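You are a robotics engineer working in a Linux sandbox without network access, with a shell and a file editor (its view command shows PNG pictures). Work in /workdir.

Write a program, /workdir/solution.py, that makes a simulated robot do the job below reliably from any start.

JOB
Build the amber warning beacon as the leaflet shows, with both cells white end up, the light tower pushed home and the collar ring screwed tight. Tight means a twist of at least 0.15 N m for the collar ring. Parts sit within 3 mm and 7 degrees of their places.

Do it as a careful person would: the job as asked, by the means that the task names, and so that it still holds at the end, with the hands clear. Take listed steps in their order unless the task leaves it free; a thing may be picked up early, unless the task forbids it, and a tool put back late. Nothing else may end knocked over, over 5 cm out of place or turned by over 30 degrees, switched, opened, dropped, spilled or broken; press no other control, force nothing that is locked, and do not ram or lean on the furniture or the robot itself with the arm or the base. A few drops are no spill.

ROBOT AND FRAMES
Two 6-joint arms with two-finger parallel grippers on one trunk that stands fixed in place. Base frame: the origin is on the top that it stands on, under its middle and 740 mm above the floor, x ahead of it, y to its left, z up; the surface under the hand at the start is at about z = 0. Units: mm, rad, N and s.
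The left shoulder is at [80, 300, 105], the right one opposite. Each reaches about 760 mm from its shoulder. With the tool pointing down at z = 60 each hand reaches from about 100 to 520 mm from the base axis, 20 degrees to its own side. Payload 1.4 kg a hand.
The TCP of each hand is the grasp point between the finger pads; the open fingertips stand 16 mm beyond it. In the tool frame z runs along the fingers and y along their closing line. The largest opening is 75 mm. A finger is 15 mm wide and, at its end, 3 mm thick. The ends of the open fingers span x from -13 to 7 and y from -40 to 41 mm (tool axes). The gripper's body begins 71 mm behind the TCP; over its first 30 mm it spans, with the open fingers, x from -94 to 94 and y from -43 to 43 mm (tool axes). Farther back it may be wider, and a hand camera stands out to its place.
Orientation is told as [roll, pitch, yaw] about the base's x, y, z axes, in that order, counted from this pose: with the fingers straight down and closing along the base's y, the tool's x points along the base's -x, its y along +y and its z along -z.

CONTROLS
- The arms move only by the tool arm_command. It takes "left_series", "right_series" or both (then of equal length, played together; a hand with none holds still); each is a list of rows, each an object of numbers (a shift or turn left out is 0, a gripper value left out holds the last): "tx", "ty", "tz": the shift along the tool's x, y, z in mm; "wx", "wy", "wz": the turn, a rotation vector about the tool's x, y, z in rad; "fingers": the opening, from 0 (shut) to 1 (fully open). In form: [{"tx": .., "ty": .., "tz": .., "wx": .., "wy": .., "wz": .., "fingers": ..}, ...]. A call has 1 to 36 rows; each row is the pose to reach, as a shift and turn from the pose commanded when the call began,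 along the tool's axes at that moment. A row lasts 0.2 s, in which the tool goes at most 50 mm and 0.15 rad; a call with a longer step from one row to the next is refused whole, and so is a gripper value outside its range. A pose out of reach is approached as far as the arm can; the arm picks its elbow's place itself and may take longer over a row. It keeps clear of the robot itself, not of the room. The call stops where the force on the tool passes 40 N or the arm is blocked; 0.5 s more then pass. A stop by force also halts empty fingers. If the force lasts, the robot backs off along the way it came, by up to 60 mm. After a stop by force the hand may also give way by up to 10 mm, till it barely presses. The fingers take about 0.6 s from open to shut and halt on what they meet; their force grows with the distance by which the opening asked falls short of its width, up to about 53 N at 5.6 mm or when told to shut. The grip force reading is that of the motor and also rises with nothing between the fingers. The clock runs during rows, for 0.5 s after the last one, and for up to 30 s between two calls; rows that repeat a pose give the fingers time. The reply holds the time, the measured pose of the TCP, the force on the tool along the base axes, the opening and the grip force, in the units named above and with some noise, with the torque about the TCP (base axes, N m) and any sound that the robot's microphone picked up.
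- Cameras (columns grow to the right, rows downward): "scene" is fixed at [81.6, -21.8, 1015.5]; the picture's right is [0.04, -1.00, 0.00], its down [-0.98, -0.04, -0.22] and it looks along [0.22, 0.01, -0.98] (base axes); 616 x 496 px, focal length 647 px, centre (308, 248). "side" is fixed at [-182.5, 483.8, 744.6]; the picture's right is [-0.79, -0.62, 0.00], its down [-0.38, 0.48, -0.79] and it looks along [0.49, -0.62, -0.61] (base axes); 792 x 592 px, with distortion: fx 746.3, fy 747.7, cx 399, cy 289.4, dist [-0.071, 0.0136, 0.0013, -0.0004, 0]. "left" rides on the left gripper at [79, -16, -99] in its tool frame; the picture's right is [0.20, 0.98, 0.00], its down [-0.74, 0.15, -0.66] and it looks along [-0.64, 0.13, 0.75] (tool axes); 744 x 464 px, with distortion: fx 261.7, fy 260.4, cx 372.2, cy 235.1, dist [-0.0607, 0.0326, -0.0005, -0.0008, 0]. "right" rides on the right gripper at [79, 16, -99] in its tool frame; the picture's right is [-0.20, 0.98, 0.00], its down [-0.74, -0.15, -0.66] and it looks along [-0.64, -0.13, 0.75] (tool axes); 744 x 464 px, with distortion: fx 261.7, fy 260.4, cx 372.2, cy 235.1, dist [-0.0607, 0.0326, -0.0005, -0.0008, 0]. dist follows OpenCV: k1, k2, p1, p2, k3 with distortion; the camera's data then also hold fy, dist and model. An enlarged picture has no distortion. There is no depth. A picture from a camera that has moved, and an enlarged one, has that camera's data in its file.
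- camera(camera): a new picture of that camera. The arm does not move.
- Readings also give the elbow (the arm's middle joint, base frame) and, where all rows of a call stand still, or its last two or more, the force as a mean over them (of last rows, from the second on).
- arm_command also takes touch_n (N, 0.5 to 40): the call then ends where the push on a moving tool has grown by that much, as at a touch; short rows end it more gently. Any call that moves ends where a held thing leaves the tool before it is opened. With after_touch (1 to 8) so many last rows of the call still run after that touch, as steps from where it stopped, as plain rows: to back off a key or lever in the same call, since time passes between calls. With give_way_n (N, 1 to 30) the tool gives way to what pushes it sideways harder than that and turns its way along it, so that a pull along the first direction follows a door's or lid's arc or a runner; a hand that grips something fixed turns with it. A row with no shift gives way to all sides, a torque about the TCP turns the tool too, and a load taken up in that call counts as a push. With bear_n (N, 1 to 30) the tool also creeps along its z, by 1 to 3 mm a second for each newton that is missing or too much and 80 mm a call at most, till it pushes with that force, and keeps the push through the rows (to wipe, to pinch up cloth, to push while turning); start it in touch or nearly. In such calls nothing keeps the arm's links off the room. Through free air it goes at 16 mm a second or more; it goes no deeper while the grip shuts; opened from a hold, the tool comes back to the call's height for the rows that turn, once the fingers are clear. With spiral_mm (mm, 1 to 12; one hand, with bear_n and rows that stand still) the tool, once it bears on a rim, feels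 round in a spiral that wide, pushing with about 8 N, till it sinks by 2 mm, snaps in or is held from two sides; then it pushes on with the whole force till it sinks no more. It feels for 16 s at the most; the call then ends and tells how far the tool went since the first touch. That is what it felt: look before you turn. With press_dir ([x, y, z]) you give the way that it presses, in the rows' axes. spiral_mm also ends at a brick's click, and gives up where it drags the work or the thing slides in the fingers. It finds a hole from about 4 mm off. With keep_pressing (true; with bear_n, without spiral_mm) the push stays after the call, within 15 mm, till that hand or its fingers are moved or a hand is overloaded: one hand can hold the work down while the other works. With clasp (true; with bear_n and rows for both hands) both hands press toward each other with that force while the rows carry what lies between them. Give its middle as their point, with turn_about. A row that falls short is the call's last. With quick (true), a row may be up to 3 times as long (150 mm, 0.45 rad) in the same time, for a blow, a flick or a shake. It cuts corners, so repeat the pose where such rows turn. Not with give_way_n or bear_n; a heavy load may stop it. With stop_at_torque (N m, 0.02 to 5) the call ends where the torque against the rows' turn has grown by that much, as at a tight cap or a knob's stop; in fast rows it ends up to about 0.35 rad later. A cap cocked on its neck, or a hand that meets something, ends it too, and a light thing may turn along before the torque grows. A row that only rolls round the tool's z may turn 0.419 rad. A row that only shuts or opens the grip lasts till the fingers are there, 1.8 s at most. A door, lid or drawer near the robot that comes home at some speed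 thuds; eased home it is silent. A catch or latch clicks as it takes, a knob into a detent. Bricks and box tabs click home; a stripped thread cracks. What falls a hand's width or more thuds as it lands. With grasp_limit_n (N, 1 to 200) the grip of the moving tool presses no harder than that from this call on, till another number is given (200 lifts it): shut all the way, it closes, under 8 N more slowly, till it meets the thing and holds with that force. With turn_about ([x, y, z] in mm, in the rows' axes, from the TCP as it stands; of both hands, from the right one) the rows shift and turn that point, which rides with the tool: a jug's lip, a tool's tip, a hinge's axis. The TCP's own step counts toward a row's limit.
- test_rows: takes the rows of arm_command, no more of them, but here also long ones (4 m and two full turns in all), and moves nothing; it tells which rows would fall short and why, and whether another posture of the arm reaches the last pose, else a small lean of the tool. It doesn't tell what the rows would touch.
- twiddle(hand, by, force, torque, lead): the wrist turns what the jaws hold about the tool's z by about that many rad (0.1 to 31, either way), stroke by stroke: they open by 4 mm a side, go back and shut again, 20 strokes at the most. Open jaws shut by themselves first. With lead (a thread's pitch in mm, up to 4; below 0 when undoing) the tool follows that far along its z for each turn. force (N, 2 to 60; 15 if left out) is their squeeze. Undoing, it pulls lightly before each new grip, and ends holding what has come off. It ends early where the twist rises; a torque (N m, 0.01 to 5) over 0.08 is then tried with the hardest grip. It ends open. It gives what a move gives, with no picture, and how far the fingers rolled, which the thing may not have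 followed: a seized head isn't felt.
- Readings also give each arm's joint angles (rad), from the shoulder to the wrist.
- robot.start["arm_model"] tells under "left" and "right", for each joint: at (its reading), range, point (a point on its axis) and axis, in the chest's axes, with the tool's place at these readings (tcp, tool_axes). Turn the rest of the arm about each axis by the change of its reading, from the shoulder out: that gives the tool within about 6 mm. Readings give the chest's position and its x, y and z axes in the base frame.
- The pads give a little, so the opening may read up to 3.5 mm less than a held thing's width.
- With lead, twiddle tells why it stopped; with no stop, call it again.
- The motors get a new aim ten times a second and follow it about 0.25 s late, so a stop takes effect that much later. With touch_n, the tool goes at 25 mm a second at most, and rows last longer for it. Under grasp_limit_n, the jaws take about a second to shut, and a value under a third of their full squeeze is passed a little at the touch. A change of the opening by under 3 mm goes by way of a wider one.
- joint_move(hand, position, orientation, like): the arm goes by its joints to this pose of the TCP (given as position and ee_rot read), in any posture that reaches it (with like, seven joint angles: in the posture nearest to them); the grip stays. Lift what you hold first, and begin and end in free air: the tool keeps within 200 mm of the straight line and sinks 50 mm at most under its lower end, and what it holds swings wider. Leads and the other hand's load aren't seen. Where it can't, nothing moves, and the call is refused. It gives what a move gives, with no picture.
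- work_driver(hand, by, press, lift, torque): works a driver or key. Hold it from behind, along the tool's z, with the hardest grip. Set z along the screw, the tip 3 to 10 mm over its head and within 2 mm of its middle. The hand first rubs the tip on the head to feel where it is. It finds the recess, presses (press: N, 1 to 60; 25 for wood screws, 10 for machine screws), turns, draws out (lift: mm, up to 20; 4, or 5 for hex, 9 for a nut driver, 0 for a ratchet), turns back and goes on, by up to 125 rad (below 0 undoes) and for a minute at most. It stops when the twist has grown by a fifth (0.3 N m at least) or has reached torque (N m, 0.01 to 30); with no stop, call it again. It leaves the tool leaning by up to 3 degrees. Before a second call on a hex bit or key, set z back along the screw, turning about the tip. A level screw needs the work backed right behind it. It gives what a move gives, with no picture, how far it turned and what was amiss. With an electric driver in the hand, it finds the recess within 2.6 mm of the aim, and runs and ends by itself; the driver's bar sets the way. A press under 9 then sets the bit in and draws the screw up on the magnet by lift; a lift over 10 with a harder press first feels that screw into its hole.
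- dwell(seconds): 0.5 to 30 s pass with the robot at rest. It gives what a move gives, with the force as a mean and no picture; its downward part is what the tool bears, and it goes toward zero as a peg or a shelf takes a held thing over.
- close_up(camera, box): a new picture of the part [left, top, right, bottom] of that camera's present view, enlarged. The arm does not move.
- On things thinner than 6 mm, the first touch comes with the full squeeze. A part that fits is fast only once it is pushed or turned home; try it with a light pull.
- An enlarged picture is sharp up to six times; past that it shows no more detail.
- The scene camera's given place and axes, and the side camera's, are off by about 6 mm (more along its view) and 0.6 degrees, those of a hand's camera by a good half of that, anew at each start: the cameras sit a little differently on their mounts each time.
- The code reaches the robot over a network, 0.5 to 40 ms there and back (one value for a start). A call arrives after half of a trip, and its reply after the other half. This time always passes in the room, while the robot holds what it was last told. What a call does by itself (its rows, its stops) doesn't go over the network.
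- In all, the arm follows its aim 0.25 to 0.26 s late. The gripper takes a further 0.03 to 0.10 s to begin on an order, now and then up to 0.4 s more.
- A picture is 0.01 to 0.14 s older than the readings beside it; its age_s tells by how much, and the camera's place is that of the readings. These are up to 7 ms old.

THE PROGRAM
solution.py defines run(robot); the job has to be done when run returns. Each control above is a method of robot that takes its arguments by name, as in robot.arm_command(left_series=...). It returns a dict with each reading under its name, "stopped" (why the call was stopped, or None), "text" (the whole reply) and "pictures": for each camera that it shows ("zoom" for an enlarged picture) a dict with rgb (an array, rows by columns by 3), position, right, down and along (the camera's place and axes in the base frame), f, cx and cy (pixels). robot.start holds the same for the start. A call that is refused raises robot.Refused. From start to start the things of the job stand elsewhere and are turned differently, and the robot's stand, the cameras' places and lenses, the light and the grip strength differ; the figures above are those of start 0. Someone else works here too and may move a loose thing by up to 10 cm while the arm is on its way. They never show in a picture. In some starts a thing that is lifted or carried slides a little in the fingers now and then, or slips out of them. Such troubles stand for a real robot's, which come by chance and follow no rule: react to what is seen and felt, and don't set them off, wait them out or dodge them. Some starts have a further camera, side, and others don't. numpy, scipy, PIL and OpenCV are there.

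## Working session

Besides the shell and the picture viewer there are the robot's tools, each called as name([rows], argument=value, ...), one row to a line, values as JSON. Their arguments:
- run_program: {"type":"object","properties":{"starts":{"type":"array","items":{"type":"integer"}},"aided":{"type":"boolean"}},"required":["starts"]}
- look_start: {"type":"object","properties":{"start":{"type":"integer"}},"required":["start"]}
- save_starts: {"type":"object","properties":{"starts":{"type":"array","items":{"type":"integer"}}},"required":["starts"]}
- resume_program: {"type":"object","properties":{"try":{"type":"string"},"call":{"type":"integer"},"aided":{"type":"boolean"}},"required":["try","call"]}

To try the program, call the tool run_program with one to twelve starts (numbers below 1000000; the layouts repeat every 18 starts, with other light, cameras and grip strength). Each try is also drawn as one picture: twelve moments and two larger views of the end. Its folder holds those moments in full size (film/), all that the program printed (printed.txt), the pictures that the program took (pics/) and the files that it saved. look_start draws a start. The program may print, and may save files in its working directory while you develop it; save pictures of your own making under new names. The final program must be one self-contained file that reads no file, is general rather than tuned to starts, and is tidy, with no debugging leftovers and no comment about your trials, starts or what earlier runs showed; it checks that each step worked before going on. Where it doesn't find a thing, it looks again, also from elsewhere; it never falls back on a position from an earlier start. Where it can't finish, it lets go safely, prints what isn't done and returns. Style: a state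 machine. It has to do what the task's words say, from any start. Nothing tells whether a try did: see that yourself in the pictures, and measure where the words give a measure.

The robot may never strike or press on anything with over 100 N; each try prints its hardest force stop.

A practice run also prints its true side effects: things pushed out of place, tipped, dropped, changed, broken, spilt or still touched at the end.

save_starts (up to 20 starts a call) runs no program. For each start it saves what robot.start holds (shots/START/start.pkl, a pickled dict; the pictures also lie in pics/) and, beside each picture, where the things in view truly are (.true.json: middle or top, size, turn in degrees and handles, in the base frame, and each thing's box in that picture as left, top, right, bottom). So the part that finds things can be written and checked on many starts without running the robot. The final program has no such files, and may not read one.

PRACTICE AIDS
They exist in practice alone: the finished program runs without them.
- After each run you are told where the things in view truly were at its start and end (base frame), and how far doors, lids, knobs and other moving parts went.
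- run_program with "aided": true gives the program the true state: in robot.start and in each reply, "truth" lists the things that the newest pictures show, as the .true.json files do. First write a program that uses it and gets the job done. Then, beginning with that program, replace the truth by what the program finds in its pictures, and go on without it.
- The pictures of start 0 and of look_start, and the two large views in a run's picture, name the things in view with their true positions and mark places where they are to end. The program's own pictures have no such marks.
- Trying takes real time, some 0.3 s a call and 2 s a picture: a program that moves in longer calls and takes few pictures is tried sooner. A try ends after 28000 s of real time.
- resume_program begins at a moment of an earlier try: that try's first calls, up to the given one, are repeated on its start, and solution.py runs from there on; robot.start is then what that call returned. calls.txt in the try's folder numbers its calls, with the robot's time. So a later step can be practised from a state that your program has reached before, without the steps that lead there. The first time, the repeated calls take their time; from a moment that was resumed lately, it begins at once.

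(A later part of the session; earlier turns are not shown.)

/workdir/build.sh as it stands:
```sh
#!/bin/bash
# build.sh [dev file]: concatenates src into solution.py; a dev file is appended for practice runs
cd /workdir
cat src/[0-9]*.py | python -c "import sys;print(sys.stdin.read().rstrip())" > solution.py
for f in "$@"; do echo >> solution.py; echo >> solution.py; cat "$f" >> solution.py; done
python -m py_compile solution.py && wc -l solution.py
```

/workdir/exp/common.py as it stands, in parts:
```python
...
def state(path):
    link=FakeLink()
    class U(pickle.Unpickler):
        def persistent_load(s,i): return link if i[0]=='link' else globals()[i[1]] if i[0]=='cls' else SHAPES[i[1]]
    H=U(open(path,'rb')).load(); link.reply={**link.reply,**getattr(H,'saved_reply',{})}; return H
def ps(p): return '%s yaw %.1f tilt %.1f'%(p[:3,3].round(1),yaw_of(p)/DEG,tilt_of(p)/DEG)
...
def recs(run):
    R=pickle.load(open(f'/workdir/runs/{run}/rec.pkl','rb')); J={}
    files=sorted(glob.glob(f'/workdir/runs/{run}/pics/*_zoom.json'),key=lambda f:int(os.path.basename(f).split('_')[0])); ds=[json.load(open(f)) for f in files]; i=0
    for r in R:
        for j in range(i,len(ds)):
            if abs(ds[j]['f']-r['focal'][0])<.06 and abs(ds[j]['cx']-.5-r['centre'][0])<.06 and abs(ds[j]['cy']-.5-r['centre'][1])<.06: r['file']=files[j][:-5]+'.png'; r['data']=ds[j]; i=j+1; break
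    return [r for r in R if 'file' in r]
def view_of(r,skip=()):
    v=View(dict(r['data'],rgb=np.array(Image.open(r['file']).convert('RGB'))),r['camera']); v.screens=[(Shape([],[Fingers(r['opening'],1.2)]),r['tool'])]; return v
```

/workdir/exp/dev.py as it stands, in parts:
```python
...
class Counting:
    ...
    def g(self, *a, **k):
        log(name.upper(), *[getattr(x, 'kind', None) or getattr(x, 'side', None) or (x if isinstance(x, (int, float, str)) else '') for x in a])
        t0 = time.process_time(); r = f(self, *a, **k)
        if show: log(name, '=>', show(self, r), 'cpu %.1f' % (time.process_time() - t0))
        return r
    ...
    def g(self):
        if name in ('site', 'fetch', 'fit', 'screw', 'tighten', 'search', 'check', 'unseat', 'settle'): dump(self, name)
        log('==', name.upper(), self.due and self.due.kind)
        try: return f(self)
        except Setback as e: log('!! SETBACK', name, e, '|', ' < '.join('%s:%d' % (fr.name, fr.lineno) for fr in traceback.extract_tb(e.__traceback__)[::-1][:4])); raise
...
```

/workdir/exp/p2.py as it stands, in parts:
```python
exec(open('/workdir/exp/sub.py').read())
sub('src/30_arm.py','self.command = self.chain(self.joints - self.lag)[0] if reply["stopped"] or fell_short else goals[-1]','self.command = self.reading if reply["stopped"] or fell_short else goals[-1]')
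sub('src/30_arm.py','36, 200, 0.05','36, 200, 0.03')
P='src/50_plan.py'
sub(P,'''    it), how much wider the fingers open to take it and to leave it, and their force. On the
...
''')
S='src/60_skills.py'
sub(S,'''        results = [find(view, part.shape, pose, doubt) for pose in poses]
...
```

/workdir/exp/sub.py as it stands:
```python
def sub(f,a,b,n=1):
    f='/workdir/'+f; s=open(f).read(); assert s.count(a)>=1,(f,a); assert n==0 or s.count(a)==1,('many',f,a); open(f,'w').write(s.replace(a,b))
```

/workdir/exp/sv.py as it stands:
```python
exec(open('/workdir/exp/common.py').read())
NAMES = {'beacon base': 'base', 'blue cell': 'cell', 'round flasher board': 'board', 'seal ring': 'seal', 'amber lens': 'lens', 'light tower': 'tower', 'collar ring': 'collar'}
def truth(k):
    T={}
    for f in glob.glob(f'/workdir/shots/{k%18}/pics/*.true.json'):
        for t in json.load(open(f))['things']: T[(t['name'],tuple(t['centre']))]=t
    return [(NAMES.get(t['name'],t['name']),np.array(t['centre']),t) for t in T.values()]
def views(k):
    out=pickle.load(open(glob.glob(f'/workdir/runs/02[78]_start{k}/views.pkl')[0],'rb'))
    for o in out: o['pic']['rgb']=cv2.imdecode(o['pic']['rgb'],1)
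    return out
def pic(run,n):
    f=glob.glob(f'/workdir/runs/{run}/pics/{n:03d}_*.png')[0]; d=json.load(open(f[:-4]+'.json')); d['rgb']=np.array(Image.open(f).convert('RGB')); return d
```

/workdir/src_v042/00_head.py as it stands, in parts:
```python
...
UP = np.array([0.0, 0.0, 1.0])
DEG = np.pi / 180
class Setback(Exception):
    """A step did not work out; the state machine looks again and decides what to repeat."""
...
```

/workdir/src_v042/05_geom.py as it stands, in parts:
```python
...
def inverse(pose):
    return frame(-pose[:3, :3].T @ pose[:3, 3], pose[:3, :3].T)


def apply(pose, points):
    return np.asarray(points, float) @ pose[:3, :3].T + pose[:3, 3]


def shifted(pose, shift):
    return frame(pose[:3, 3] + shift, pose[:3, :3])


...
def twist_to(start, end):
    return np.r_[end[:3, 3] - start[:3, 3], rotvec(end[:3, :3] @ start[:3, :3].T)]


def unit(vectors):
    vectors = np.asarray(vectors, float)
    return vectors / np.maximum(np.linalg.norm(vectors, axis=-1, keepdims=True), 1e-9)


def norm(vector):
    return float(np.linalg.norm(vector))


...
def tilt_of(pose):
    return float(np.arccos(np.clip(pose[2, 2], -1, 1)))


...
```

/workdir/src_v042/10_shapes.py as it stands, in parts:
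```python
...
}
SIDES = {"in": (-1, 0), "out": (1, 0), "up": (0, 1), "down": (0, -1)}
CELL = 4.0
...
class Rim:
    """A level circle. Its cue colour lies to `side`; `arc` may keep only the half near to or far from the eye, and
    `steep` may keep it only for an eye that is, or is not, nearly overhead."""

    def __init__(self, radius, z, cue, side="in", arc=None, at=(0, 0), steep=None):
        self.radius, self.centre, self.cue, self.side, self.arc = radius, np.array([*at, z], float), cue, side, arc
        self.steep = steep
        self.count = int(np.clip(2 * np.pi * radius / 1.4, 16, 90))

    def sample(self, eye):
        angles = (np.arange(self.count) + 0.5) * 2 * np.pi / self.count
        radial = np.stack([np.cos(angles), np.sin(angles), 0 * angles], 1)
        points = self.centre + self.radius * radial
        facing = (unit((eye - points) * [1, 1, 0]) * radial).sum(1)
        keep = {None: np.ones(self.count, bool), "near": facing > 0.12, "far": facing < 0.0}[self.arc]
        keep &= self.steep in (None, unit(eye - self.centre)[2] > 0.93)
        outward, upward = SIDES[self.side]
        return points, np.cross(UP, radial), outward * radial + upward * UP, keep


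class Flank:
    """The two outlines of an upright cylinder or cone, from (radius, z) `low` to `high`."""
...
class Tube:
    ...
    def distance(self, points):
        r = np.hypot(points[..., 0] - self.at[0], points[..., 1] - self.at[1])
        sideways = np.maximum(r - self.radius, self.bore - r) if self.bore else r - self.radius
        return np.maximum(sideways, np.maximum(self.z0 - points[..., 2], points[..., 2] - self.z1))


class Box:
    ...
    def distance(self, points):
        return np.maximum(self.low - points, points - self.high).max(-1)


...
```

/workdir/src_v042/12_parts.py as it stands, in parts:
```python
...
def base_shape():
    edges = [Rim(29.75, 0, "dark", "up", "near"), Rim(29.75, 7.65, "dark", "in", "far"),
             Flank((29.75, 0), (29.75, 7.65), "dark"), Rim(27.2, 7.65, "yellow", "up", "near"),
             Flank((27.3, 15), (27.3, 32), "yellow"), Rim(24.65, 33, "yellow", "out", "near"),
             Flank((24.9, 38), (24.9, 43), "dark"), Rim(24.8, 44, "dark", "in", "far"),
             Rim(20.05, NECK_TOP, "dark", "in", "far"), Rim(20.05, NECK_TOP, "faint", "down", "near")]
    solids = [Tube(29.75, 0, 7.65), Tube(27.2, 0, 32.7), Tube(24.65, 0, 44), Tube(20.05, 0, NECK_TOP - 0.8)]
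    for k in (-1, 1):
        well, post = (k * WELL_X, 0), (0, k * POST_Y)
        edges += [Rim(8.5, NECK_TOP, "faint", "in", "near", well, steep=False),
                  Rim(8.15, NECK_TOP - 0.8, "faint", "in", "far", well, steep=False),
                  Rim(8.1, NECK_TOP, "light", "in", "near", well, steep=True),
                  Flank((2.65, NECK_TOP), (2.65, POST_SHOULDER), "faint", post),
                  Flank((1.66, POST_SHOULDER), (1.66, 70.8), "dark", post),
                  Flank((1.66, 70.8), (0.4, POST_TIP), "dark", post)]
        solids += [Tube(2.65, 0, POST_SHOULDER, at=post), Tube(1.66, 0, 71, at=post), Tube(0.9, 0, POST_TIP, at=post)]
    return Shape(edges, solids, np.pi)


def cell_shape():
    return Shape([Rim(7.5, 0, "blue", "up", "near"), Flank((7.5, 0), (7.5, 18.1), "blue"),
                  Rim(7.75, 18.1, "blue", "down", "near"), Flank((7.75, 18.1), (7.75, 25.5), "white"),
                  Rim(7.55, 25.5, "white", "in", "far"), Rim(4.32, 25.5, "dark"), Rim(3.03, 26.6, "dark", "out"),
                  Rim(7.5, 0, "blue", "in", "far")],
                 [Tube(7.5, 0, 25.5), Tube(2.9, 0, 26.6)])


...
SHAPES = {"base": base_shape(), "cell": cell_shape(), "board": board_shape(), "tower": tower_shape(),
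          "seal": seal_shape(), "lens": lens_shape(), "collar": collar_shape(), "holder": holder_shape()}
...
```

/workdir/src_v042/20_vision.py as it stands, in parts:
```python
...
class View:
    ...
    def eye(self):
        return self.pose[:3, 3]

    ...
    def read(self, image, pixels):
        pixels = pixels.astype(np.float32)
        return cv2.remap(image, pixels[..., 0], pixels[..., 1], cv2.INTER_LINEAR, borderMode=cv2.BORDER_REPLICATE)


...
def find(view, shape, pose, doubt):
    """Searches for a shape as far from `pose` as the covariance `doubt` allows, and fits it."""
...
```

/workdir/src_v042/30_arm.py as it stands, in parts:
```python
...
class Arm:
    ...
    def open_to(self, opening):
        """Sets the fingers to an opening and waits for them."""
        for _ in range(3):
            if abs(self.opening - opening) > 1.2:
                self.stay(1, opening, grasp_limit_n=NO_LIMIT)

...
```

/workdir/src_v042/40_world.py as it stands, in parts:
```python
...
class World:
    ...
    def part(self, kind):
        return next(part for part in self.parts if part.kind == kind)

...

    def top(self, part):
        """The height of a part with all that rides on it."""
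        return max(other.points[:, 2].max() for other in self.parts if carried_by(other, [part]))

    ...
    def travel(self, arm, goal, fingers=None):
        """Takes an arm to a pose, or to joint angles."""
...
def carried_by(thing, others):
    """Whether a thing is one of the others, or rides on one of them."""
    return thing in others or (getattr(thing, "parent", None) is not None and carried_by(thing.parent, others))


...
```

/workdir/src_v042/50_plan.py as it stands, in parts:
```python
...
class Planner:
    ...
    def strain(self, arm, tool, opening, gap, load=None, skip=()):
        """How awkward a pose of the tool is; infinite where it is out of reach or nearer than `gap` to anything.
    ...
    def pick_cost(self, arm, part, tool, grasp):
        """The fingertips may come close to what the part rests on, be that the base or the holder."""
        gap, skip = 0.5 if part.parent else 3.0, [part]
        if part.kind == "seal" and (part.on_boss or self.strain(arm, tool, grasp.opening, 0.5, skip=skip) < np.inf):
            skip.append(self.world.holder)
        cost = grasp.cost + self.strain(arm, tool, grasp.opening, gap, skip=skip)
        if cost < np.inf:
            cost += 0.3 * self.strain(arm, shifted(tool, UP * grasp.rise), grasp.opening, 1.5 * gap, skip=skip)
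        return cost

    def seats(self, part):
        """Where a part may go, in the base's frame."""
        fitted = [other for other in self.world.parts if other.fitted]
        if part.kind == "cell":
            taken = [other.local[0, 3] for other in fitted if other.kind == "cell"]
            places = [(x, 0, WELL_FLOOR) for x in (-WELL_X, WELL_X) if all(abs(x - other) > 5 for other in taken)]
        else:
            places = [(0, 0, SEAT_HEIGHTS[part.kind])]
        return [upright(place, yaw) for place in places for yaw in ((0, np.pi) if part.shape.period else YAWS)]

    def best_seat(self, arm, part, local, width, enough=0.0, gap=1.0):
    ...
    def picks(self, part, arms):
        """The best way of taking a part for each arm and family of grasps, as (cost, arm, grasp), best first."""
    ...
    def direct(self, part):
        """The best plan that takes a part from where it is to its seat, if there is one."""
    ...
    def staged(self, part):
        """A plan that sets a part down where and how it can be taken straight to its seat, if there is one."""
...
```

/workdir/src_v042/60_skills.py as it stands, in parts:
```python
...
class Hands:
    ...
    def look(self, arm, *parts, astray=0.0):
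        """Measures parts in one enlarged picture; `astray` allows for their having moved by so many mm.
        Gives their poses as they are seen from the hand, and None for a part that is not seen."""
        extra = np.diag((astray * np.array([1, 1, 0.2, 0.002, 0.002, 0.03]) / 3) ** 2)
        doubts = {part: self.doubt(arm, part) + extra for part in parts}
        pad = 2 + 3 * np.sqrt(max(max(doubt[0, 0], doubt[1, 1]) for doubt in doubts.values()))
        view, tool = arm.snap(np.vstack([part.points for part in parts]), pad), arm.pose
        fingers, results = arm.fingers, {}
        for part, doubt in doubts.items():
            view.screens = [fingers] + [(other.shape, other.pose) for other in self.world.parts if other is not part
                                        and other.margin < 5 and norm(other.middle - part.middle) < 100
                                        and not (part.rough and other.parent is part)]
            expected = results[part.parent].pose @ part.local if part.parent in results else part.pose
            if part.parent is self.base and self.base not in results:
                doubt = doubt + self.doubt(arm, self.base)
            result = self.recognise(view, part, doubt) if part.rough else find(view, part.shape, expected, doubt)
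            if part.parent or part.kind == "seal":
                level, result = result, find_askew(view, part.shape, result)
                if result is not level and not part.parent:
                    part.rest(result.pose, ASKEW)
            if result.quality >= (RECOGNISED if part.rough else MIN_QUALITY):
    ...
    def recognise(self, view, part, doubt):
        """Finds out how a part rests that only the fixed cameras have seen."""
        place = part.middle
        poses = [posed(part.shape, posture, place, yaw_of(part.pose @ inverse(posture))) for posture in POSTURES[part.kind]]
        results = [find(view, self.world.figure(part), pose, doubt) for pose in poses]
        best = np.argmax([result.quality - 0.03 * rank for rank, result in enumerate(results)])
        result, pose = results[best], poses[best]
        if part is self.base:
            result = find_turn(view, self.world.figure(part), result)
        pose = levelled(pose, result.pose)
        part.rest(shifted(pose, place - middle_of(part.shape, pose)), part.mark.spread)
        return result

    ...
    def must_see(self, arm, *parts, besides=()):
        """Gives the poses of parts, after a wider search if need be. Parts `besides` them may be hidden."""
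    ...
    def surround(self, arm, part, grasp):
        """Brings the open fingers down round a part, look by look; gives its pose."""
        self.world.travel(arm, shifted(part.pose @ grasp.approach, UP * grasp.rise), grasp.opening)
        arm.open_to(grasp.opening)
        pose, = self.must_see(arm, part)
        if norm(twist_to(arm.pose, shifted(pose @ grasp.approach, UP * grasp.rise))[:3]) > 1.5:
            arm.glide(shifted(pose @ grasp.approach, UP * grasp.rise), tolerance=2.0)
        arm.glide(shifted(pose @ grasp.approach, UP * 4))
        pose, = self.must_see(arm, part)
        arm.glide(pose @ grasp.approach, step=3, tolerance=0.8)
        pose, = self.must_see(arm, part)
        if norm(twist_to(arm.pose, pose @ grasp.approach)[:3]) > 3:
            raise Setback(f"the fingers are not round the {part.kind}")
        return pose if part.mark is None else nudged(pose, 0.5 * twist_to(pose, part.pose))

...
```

```bash
cd /workdir && cat > /tmp/p1.py <<'EOF'
exec(open('/workdir/exp/sub.py').read())
f='src/10_shapes.py'
sub(f,'''SIDES = {"in"''','''# From where an edge may count: ranges of the sine of the eye's elevation over it.
ALWAYS, ABOVE, BELOW, STEEP, ASLANT = (-1, 1), (0, 1), (-1, 0), (0.93, 1), (0, 0.93)
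SIDES = {"in"''')
sub(f,'''`arc` may keep only the half near to or far from the eye, and
    `steep` may keep it only for an eye that is, or is not, nearly overhead."""''','''`arc` may keep only the half near to or far from the eye."""''')
sub(f,'at=(0, 0), steep=None):','at=(0, 0), seen=ALWAYS):')
sub(f,'        self.steep = steep\n','        self.seen = seen\n')
sub(f,'keep &= self.steep in (None, unit(eye - self.centre)[2] > 0.93)','keep &= self.seen[0] <= unit(eye - self.centre)[2] <= self.seen[1]')
f='src/12_parts.py'
sub(f,'steep=False','seen=ASLANT',0); sub(f,'steep=True','seen=STEEP')
sub(f,'Rim(7.5, 0, "blue", "up", "near"), Flank((7.5, 0)','Rim(7.5, 0, "blue", "up", "near", seen=ABOVE), Flank((7.5, 0)')
sub(f,'''Rim(7.5, 0, "blue", "in", "far")],''','''Rim(7.5, 0, "blue", "in", "far"), Rim(7.65, 25.3, "white", "down", "near", seen=BELOW)],''')
f='src/60_skills.py'
sub(f,'''            view.screens = [fingers] + [(other.shape, other.pose) for other in self.world.parts if other is not part
                                        and other.margin < 5 and norm(other.middle - part.middle) < 100
                                        and not (part.rough and other.parent is part)]
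''','''            view.screens = [fingers] + [(other.shape, other.pose) for other in self.world.around(part, part.middle)
                                        if other.margin < 5 and not (part.rough and other.parent is part)]
''')
sub(f,'''        best = np.argmax([result.quality - 0.03 * rank for rank, result in enumerate(results)])
        result, pose = results[best], poses[best]
''','''        result = results[np.argmax([result.quality - 0.03 * rank for rank, result in enumerate(results)])]
        pose = min(poses, key=lambda pose: norm(twist_to(pose, result.pose)[2:5] * [1, 30, 30]))
''')
sub(f,'''        self.world.travel(arm, shifted(part.pose @ grasp.approach, UP * grasp.rise), grasp.opening)
        arm.open_to(grasp.opening)
        pose, = self.must_see(arm, part)
''','''        planned = part.pose
        self.world.travel(arm, shifted(planned @ grasp.approach, UP * grasp.rise), grasp.opening)
        arm.open_to(grasp.opening)
        pose, = self.must_see(arm, part)
        if norm(twist_to(planned, part.pose)[:5] * [0.6, 0.6, 1, 30, 30]) > 6:
            raise Setback(f"the {part.kind} does not lie as was thought")
''')
f='src/40_world.py'
sub(f,'''    def top(self, part):''','''    def around(self, part, place):
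        """The other parts that are close to a place."""
        return [other for other in self.parts
                if other is not part and other.shape.distance(apply(inverse(other.pose), place)) < 90]

    def top(self, part):''')
f='src/50_plan.py'
sub(f,'''        if cost < np.inf:
            cost += 0.3 * self.strain(arm, shifted(tool, UP * grasp.rise), grasp.opening, 1.5 * gap, skip=skip)
        return cost
''','''        if cost < np.inf:
            cost += 0.3 * self.strain(arm, shifted(tool, UP * grasp.rise), grasp.opening, 1.5 * gap, skip=skip)
            cost += self.screening(part, tool @ inverse(grasp.local), (tool @ arm.mount)[:3, 3])
        return cost

    def screening(self, part, pose, eye):
        """How much it counts that other things hide a part at this pose from an eye."""
        centre, shares = apply(pose, part.shape.cloud.mean(0)), np.linspace(0.3, 0.9, 12)
        line = eye + shares[:, None] * (centre - eye)
        gaps = [(other.shape.distance(apply(inverse(other.pose), line)) / shares).min()
                for other in self.world.around(part, centre) if not carried_by(part, [other, other.parent])
                and not carried_by(other, [part]) and (part.kind, other.kind) != ("seal", "holder")]
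        return float(np.clip(2 - min(gaps, default=np.inf) / 5, 0, 3))
''')
EOF
python /tmp/p1.py && grep -n "def twist_to" -A8 src/05_geom.py && cat exp/dry.py
```

```text
40:def twist_to(start, end):
41-    return np.r_[end[:3, 3] - start[:3, 3], rotvec(end[:3, :3] @ start[:3, :3].T)]
42-
43-
44-def unit(vectors):
45-    vectors = np.asarray(vectors, float)
46-    return vectors / np.maximum(np.linalg.norm(vectors, axis=-1, keepdims=True), 1e-9)
47-
48-
# planning-only dry run: python exp/dry.py layouts seeds [nudge]
exec(open('/workdir/exp/sv.py').read())
import traceback
NAMES['parts holder']='holder'
if not os.path.exists('exp/errors.pkl'):
    E=[]
    for r in sorted(glob.glob('runs/03[35]_start*')):
        f=sorted(glob.glob(r+'/state_*.pkl'),key=lambda s:int(s.split('_')[-1][:-4]))
        E.append(state(f[min(6,len(f)-1)]).world.arms[0].errors)
    pickle.dump(E,open('exp/errors.pkl','wb'))
ERR=pickle.load(open('exp/errors.pkl','rb'))
class Bot:
    Refused=ValueError
    def __init__(s,k): s.start=pickle.load(open(f'/workdir/shots/{k}/start.pkl','rb'))
def set_pose(arm,T):
    R=T[:3,:3]@TOOL_DOWN; from scipy.spatial.transform import Rotation as Ro
    arm.link.reply={**arm.link.reply,arm.side+'_position':list(T[:3,3]),arm.side+'_ee_rot':list(Ro.from_matrix(R).as_euler('xyz'))}; arm.command=arm.reading
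ST=dict(rows=0)
def play(self,path,fingers=None,adapt=True,**o):
    set_pose(self,self.chain(path[-1])[0]); ST['rows']+=len(path)
    if fingers is not None: self.link.reply[self.side+'_width']=float(fingers)
Arm.play=play
Arm.find_fingers=lambda s: s.mount_fixes.append(np.zeros(6))
Arm.straining=lambda s,q,*a: q
def look(self,arm,*parts,astray=0):
    for p in parts: p.margin=0.0
    return [p.pose for p in parts]
Hands.look=look
def close(self,arm,width=49.7,force=0): self.link.reply[arm.side+'_width']=width-0.5
Hands.close=Hands.pinch=close
Hands.press_home=lambda *a: True
def turn(self,yaws,press):
    tips=self.arm.pose[2,3]-FINGERTIP
    path=[self.arm.joints_for(self.planner.astride(y,tips,self.axis)) for y in yaws]
    if any(q is None for q in path): self.leave(); raise Setback('turn unreachable')
    self.arm.play(path); return 0.15+(0.4 if self.turned>6*np.pi else 0)
Screwing.turn=turn
def height(self):
    self.collar.local=self.collar.seat=frame(UP*max(41.5-self.turned/np.pi*1.08,35)); return self.collar.local[2,3]
Screwing.height=height
def one(k,seed,nudge):
    rng=np.random.default_rng(seed*100+k); J=Job(Bot(k)); W=J.world; ev=[]; ST['rows']=0
    if seed: W.arms[0].errors=ERR[rng.integers(len(ERR))].copy()
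    V=views(k)
    def locate():
        keep=J.hands.link.reply
        for o in V:
            if o['tag'] in('scene','side'):
                J.hands.link.reply={**keep,**o['reply']}; v=View(o['pic']); J.survey.chart.enter(v); J.survey.views.append(v)
        J.hands.link.reply=keep; set_pose(W.arms[0],W.arms[0].chain(W.arms[0].lookout(50,260))[0])
        free=list(W.parts)
        for kind,c,t in truth(k):
            p=next((p for p in free if p.kind==kind),None)
            if p is None or (kind=='holder' and norm(c[:2]-next(c2 for k2,c2,_ in truth(k) if k2=='seal')[:2])>60): continue
            free.remove(p); yaw=t['yaw']*DEG
            if kind=='holder':
                s=next(c2 for k2,c2,_ in truth(k) if k2=='seal'); p.rest(upright(s*[1,1,0],np.arctan2(*(c-s)[1::-1])),ROUGH); continue
            p.rest(posed(p.shape,POSTURES[kind][1 if kind=='cell' and t['tilt']>45 else 0],c*[1,1,0],yaw),ROUGH)
        if W.holder.lost:
            s=W.part('seal').middle; pts=np.array([(x,y,0.) for x in range(30,110,8) for y in range(-30,31,10)])
            best=max(np.arange(0,360,3)*DEG,key=lambda a:(~J.survey.chart.bare&J.survey.chart.seen)[cells_at(apply(upright(s,a),pts))].sum())
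            W.holder.rest(upright(s,best),ROUGH)
        J.survey.fence()
        if nudge:
            p=W.parts[[0,1,2,3,4,6,7][rng.integers(7)]]; S=J.planner.spots(p,p.middle); S=S[np.linalg.norm(S-p.middle,axis=1)<100]
            if len(S): s=S[rng.integers(len(S))]; p.rest(J.planner.moved(p,s,rng.uniform(-3,3)),ROUGH); ev.append('nudge:'+p.kind)
    J.survey.locate=locate; J.survey.find_holder=lambda s: None
    co=J.carry_out
    def carry_out(plan,part):
        r=co(plan,part)
        if r and (plan.spot is not None or part.kind=='tower' or plan.arm.side=='left' or isinstance(plan.grasp.family,tuple) and part.kind=='cell'):
            f=plan.grasp.family; ev.append('%s%s%s%s'%('L:'*(plan.arm.side=='left'),part.kind,f if part.kind in('tower','cell') else '','' if plan.spot is None else '>%d,%d'%tuple(plan.spot[:2,3])))
        return r
    J.carry_out=carry_out
    import io,contextlib
    buf=io.StringIO(); t0=time.process_time()
    try:
        with contextlib.redirect_stdout(buf): J.run()
    except Exception: buf.write(traceback.format_exc()[-700:])
    out=collections.Counter(buf.getvalue().strip().split('\n'))
    print(k,seed,'cpu %d'%(time.process_time()-t0),'base %d,%d,%d'%(*J.base.pose[:2,3],yaw_of(J.base.pose)/DEG),' '.join(ev).replace(', ',','),'|',*['%s x%d;'%x for x in out.items() if x[0]!='The beacon is built.'],flush=True)
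    return J
if __name__=='__main__':
    for seed in eval(sys.argv[2]):
        for k in eval(sys.argv[1]): one(k,seed,len(sys.argv)>3)
```

```bash
cd /workdir && cat > /tmp/p1.py <<'EOF'
exec(open('/workdir/exp/sub.py').read())
f='src/40_world.py'
sub(f,'''        """The other parts that are close to a place."""
        return [other for other in self.parts
                if other is not part and other.shape.distance(apply(inverse(other.pose), place)) < 90]
''','''        """The other parts that are close to the vertical through a place."""
        return [other for other in self.parts
                if other is not part and np.linalg.norm((other.points - place)[:, :2], axis=1).min() < 85]
''')
EOF
python /tmp/p1.py && cat > exp/a24.py <<'EOF'
exec(open('/workdir/exp/common.py').read())
for run,k in (('042_start158',168),('042_start160',88),('042_start155',103)):
    J=state(f'/workdir/runs/{run}/state_{k}.pkl'); part=J.due; t0=time.time()
    c,p=J.planner.direct(part); s=J.planner.staged(part)
    sh=lambda p: p and (p.arm.side,p.grasp.family,round(norm(twist_to(p.grasp.local,p.grasp.approach)[3:])/DEG),p.spot is not None and ps(p.spot))
    print(run,c,sh(p),sh(s),round(time.time()-t0,1))
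    print([(round(c,1),a.side,g.family) for c,a,g in J.planner.picks(part,J.world.arms)[:8]])
# cell fits with the new edges
for run in ('042_start155','042_start160'):
    for r in recs(run):
        for f in r['fits']:
            if f['kind']=='cell' and tilt_of(f['pose'])>1 and f['quality']>0.25:
                v=view_of(r); v.screens+=[(SHAPES[k],p) for k,p,_ in r['world'] if k!='cell']
                n=find(v,SHAPES['cell'],f['expected'],f['doubt']); print(r['name'],'%.2f -> %.2f'%(f['quality'],n.quality),twist_to(f['pose'],n.pose)[:3])
EOF
OMP_NUM_THREADS=1 python exp/a24.py
```

```text
042_start158 inf None ('left', (0, -18), 13, '[265.  -15.    6.7] yaw -121.9 tilt 90.0') 1.3
[(np.float64(2.6), 'left', (0, -18)), (np.float64(3.1), 'left', (0, 12)), (np.float64(3.5), 'left', (0, -35)), (np.float64(3.6), 'left', (0, -30)), (np.float64(3.7), 'left', (0, -24)), (np.float64(4.0), 'left', (0, 0)), (np.float64(4.4), 'right', (1, -6)), (np.float64(4.4), 'right', (1, 0))]
042_start160 2.9325900453253855 ('left', (0, -30), 0, False) ('left', (0, -24), 0, '[205.  -45.    7.5] yaw -173.4 tilt 90.0') 2.0
[(np.float64(0.5), 'left', (0, -24)), (np.float64(0.7), 'left', (0, -18)), (np.float64(0.9), 'left', (0, -12)), (np.float64(1.3), 'left', (0, -30)), (np.float64(1.3), 'left', (0, -6)), (np.float64(2.5), 'left', (0, -35)), (np.float64(2.6), 'left', (0, 0)), (np.float64(3.6), 'left', (0, 12))]
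042_start155 inf None ('right', (1, -24), 0, '[205.   90.    7.5] yaw 142.2 tilt 90.0') 1.6
[(np.float64(5.8), 'right', (1, -24)), (np.float64(6.0), 'right', (1, -30)), (np.float64(6.2), 'right', (1, -18)), (np.float64(6.5), 'right', (1, -35)), (np.float64(7.5), 'left', (1, -6)), (np.float64(7.6), 'left', (1, -12)), (np.float64(7.8), 'left', (1, -18)), (np.float64(8.6), 'left', (1, -24))]
034_cell 0.64 -> 0.80 [-0.14 -0.84  1.11]
105_cell 0.69 -> 0.92 [ 0.27 -0.15 -0.22]
110_cell 0.31 -> 0.52 [-0.01 -0.01 -0.  ]
111_cell 0.29 -> 0.51 [ 0.15 -0.13 -0.11]
114_cell 0.64 -> 0.75 [ 0.82 -0.28 -0.15]
116_cell 0.69 -> 0.77 [-0.27 -0.11 -0.16]
119_cell 0.29 -> 0.60 [-1.39  0.75  1.2 ]
120_cell 0.49 -> 0.66 [ 0.66 -0.45 -0.69]
123_cell 0.51 -> 0.59 [ 0.36 -0.35 -0.48]
127_cell 0.71 -> 0.58 [ 3.3  -2.13 -3.46]
129_cell 0.64 -> 0.63 [-0.01  0.01  0.09]
129_cell 0.66 -> 0.68 [ 0.17  0.16 -0.12]
135_cell 0.84 -> 0.94 [ 0.49  0.41 -0.69]
139_cell 0.87 -> 0.87 [-0. -0.  0.]
142_cell 0.81 -> 0.93 [ 0.39 -0.09 -1.06]
145_cell 0.65 -> 0.66 [ 0.05 -0.27 -0.45]
147_cell 0.88 -> 0.88 [0. 0. 0.]
150_cell 0.75 -> 0.75 [ 0. -0.  0.]
152_cell 0.73 -> 0.73 [ 0.  0. -0.]
156_cell 0.87 -> 0.87 [-0.  0. -0.]
044_cell 0.66 -> 0.88 [ 0.25  0.29 -0.49]
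057_cell 0.85 -> 0.85 [0. 0. 0.]
060_cell 0.68 -> 0.82 [ 0.01 -0.12 -0.06]
063_cell 0.70 -> 0.70 [ 0. -0.  0.]
065_cell 0.80 -> 0.80 [ 0. -0.  0.]
069_cell 0.79 -> 0.79 [ 0.  0. -0.]
076_cell 0.78 -> 0.78 [ 0. -0. -0.]
080_cell 0.91 -> 0.91 [-0.  0. -0.]
082_cell 0.94 -> 0.94 [-0.  0.  0.]
088_cell 0.88 -> 0.88 [0. 0. 0.]
090_cell 0.80 -> 0.80 [ 0. -0.  0.]
093_cell 0.73 -> 0.73 [ 0.  0. -0.]
097_cell 0.55 -> 0.55 [0. 0. 0.]
100_cell 0.79 -> 0.79 [0. 0. 0.]
103_cell 0.59 -> 0.59 [-0.  0.  0.]
106_cell 0.68 -> 0.68 [0. 0. 0.]
110_cell 0.75 -> 0.75 [0. 0. 0.]
```

```bash
cd /workdir && export OMP_NUM_THREADS=1 OPENBLAS_NUM_THREADS=1 && (timeout 570 python exp/dry.py "range(0,18,2)" "[3]" nudge > /tmp/d1.txt 2>&1 & timeout 570 python exp/dry.py "range(1,18,2)" "[3]" nudge > /tmp/d2.txt 2>&1; wait); sort -n /tmp/d1.txt /tmp/d2.txt | cut -c1-330
```

```text
0 3 cpu 41 base 340,-180,-6 nudge:tower base>340,-180 tower(1,-6)>385,-270 tower(0,-24) |
1 3 cpu 62 base 265,-225,-9 nudge:cell base>265,-225 L:tower(0,-30)>295,-120 tower(0,-30) |
2 3 cpu 68 base 307,-328,-36 nudge:lens base>307,-328 tower(1,-12)>355,-420 tower(0,-30) |
3 3 cpu 39 base 130,-90,41 nudge:cell base>130,-90 tower(0,-35) |
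4 3 cpu 17 base 288,-390,137 nudge:board tower(0,-18) |
5 3 cpu 43 base 370,-255,-21 nudge:lens base>370,-255 tower(0,-18) |
6 3 cpu 76 base 295,-270,-22 nudge:base base>295,-270 tower(0,-30) |
7 3 cpu 55 base 310,-195,-7 nudge:tower base>310,-195 tower(0,12)>310,-390 tower(0,-35) |
8 3 cpu 56 base 280,-240,-14 nudge:tower base>280,-240 board>265,-105 tower(0,-35) |
9 3 cpu 21 base 317,-138,-111 nudge:cell tower(0,-35) |
10 3 cpu 48 base 265,-405,-57 nudge:board base>265,-405 tower(0,-18)>325,-450 tower(0,-35) |
11 3 cpu 74 base 160,-30,39 nudge:cell base>160,-30 cell(0,-35) tower(0,-35) |
12 3 cpu 59 base 145,-45,-138 nudge:board base>145,-45 tower(1,12)>370,-345 tower(0,-30) |
13 3 cpu 55 base 235,-75,22 nudge:tower base>235,-75 tower(1,-6)>295,-30 tower(0,-35) |
14 3 cpu 48 base 180,-46,34 nudge:collar base>180,-46 tower(1,0)>220,-135 tower(0,-35) |
15 3 cpu 62 base 355,-225,-135 nudge:lens base>355,-225 tower(0,-35) |
16 3 cpu 83 base 252,-111,-102 nudge:collar cell(0,-30) tower(0,12)>370,-300 tower(0,-35) |
17 3 cpu 22 base 159,-75,41 nudge:collar tower(0,-35) |
```

```bash
cd /workdir && ./build.sh exp/dev.py
```

```text
2541 solution.py
```

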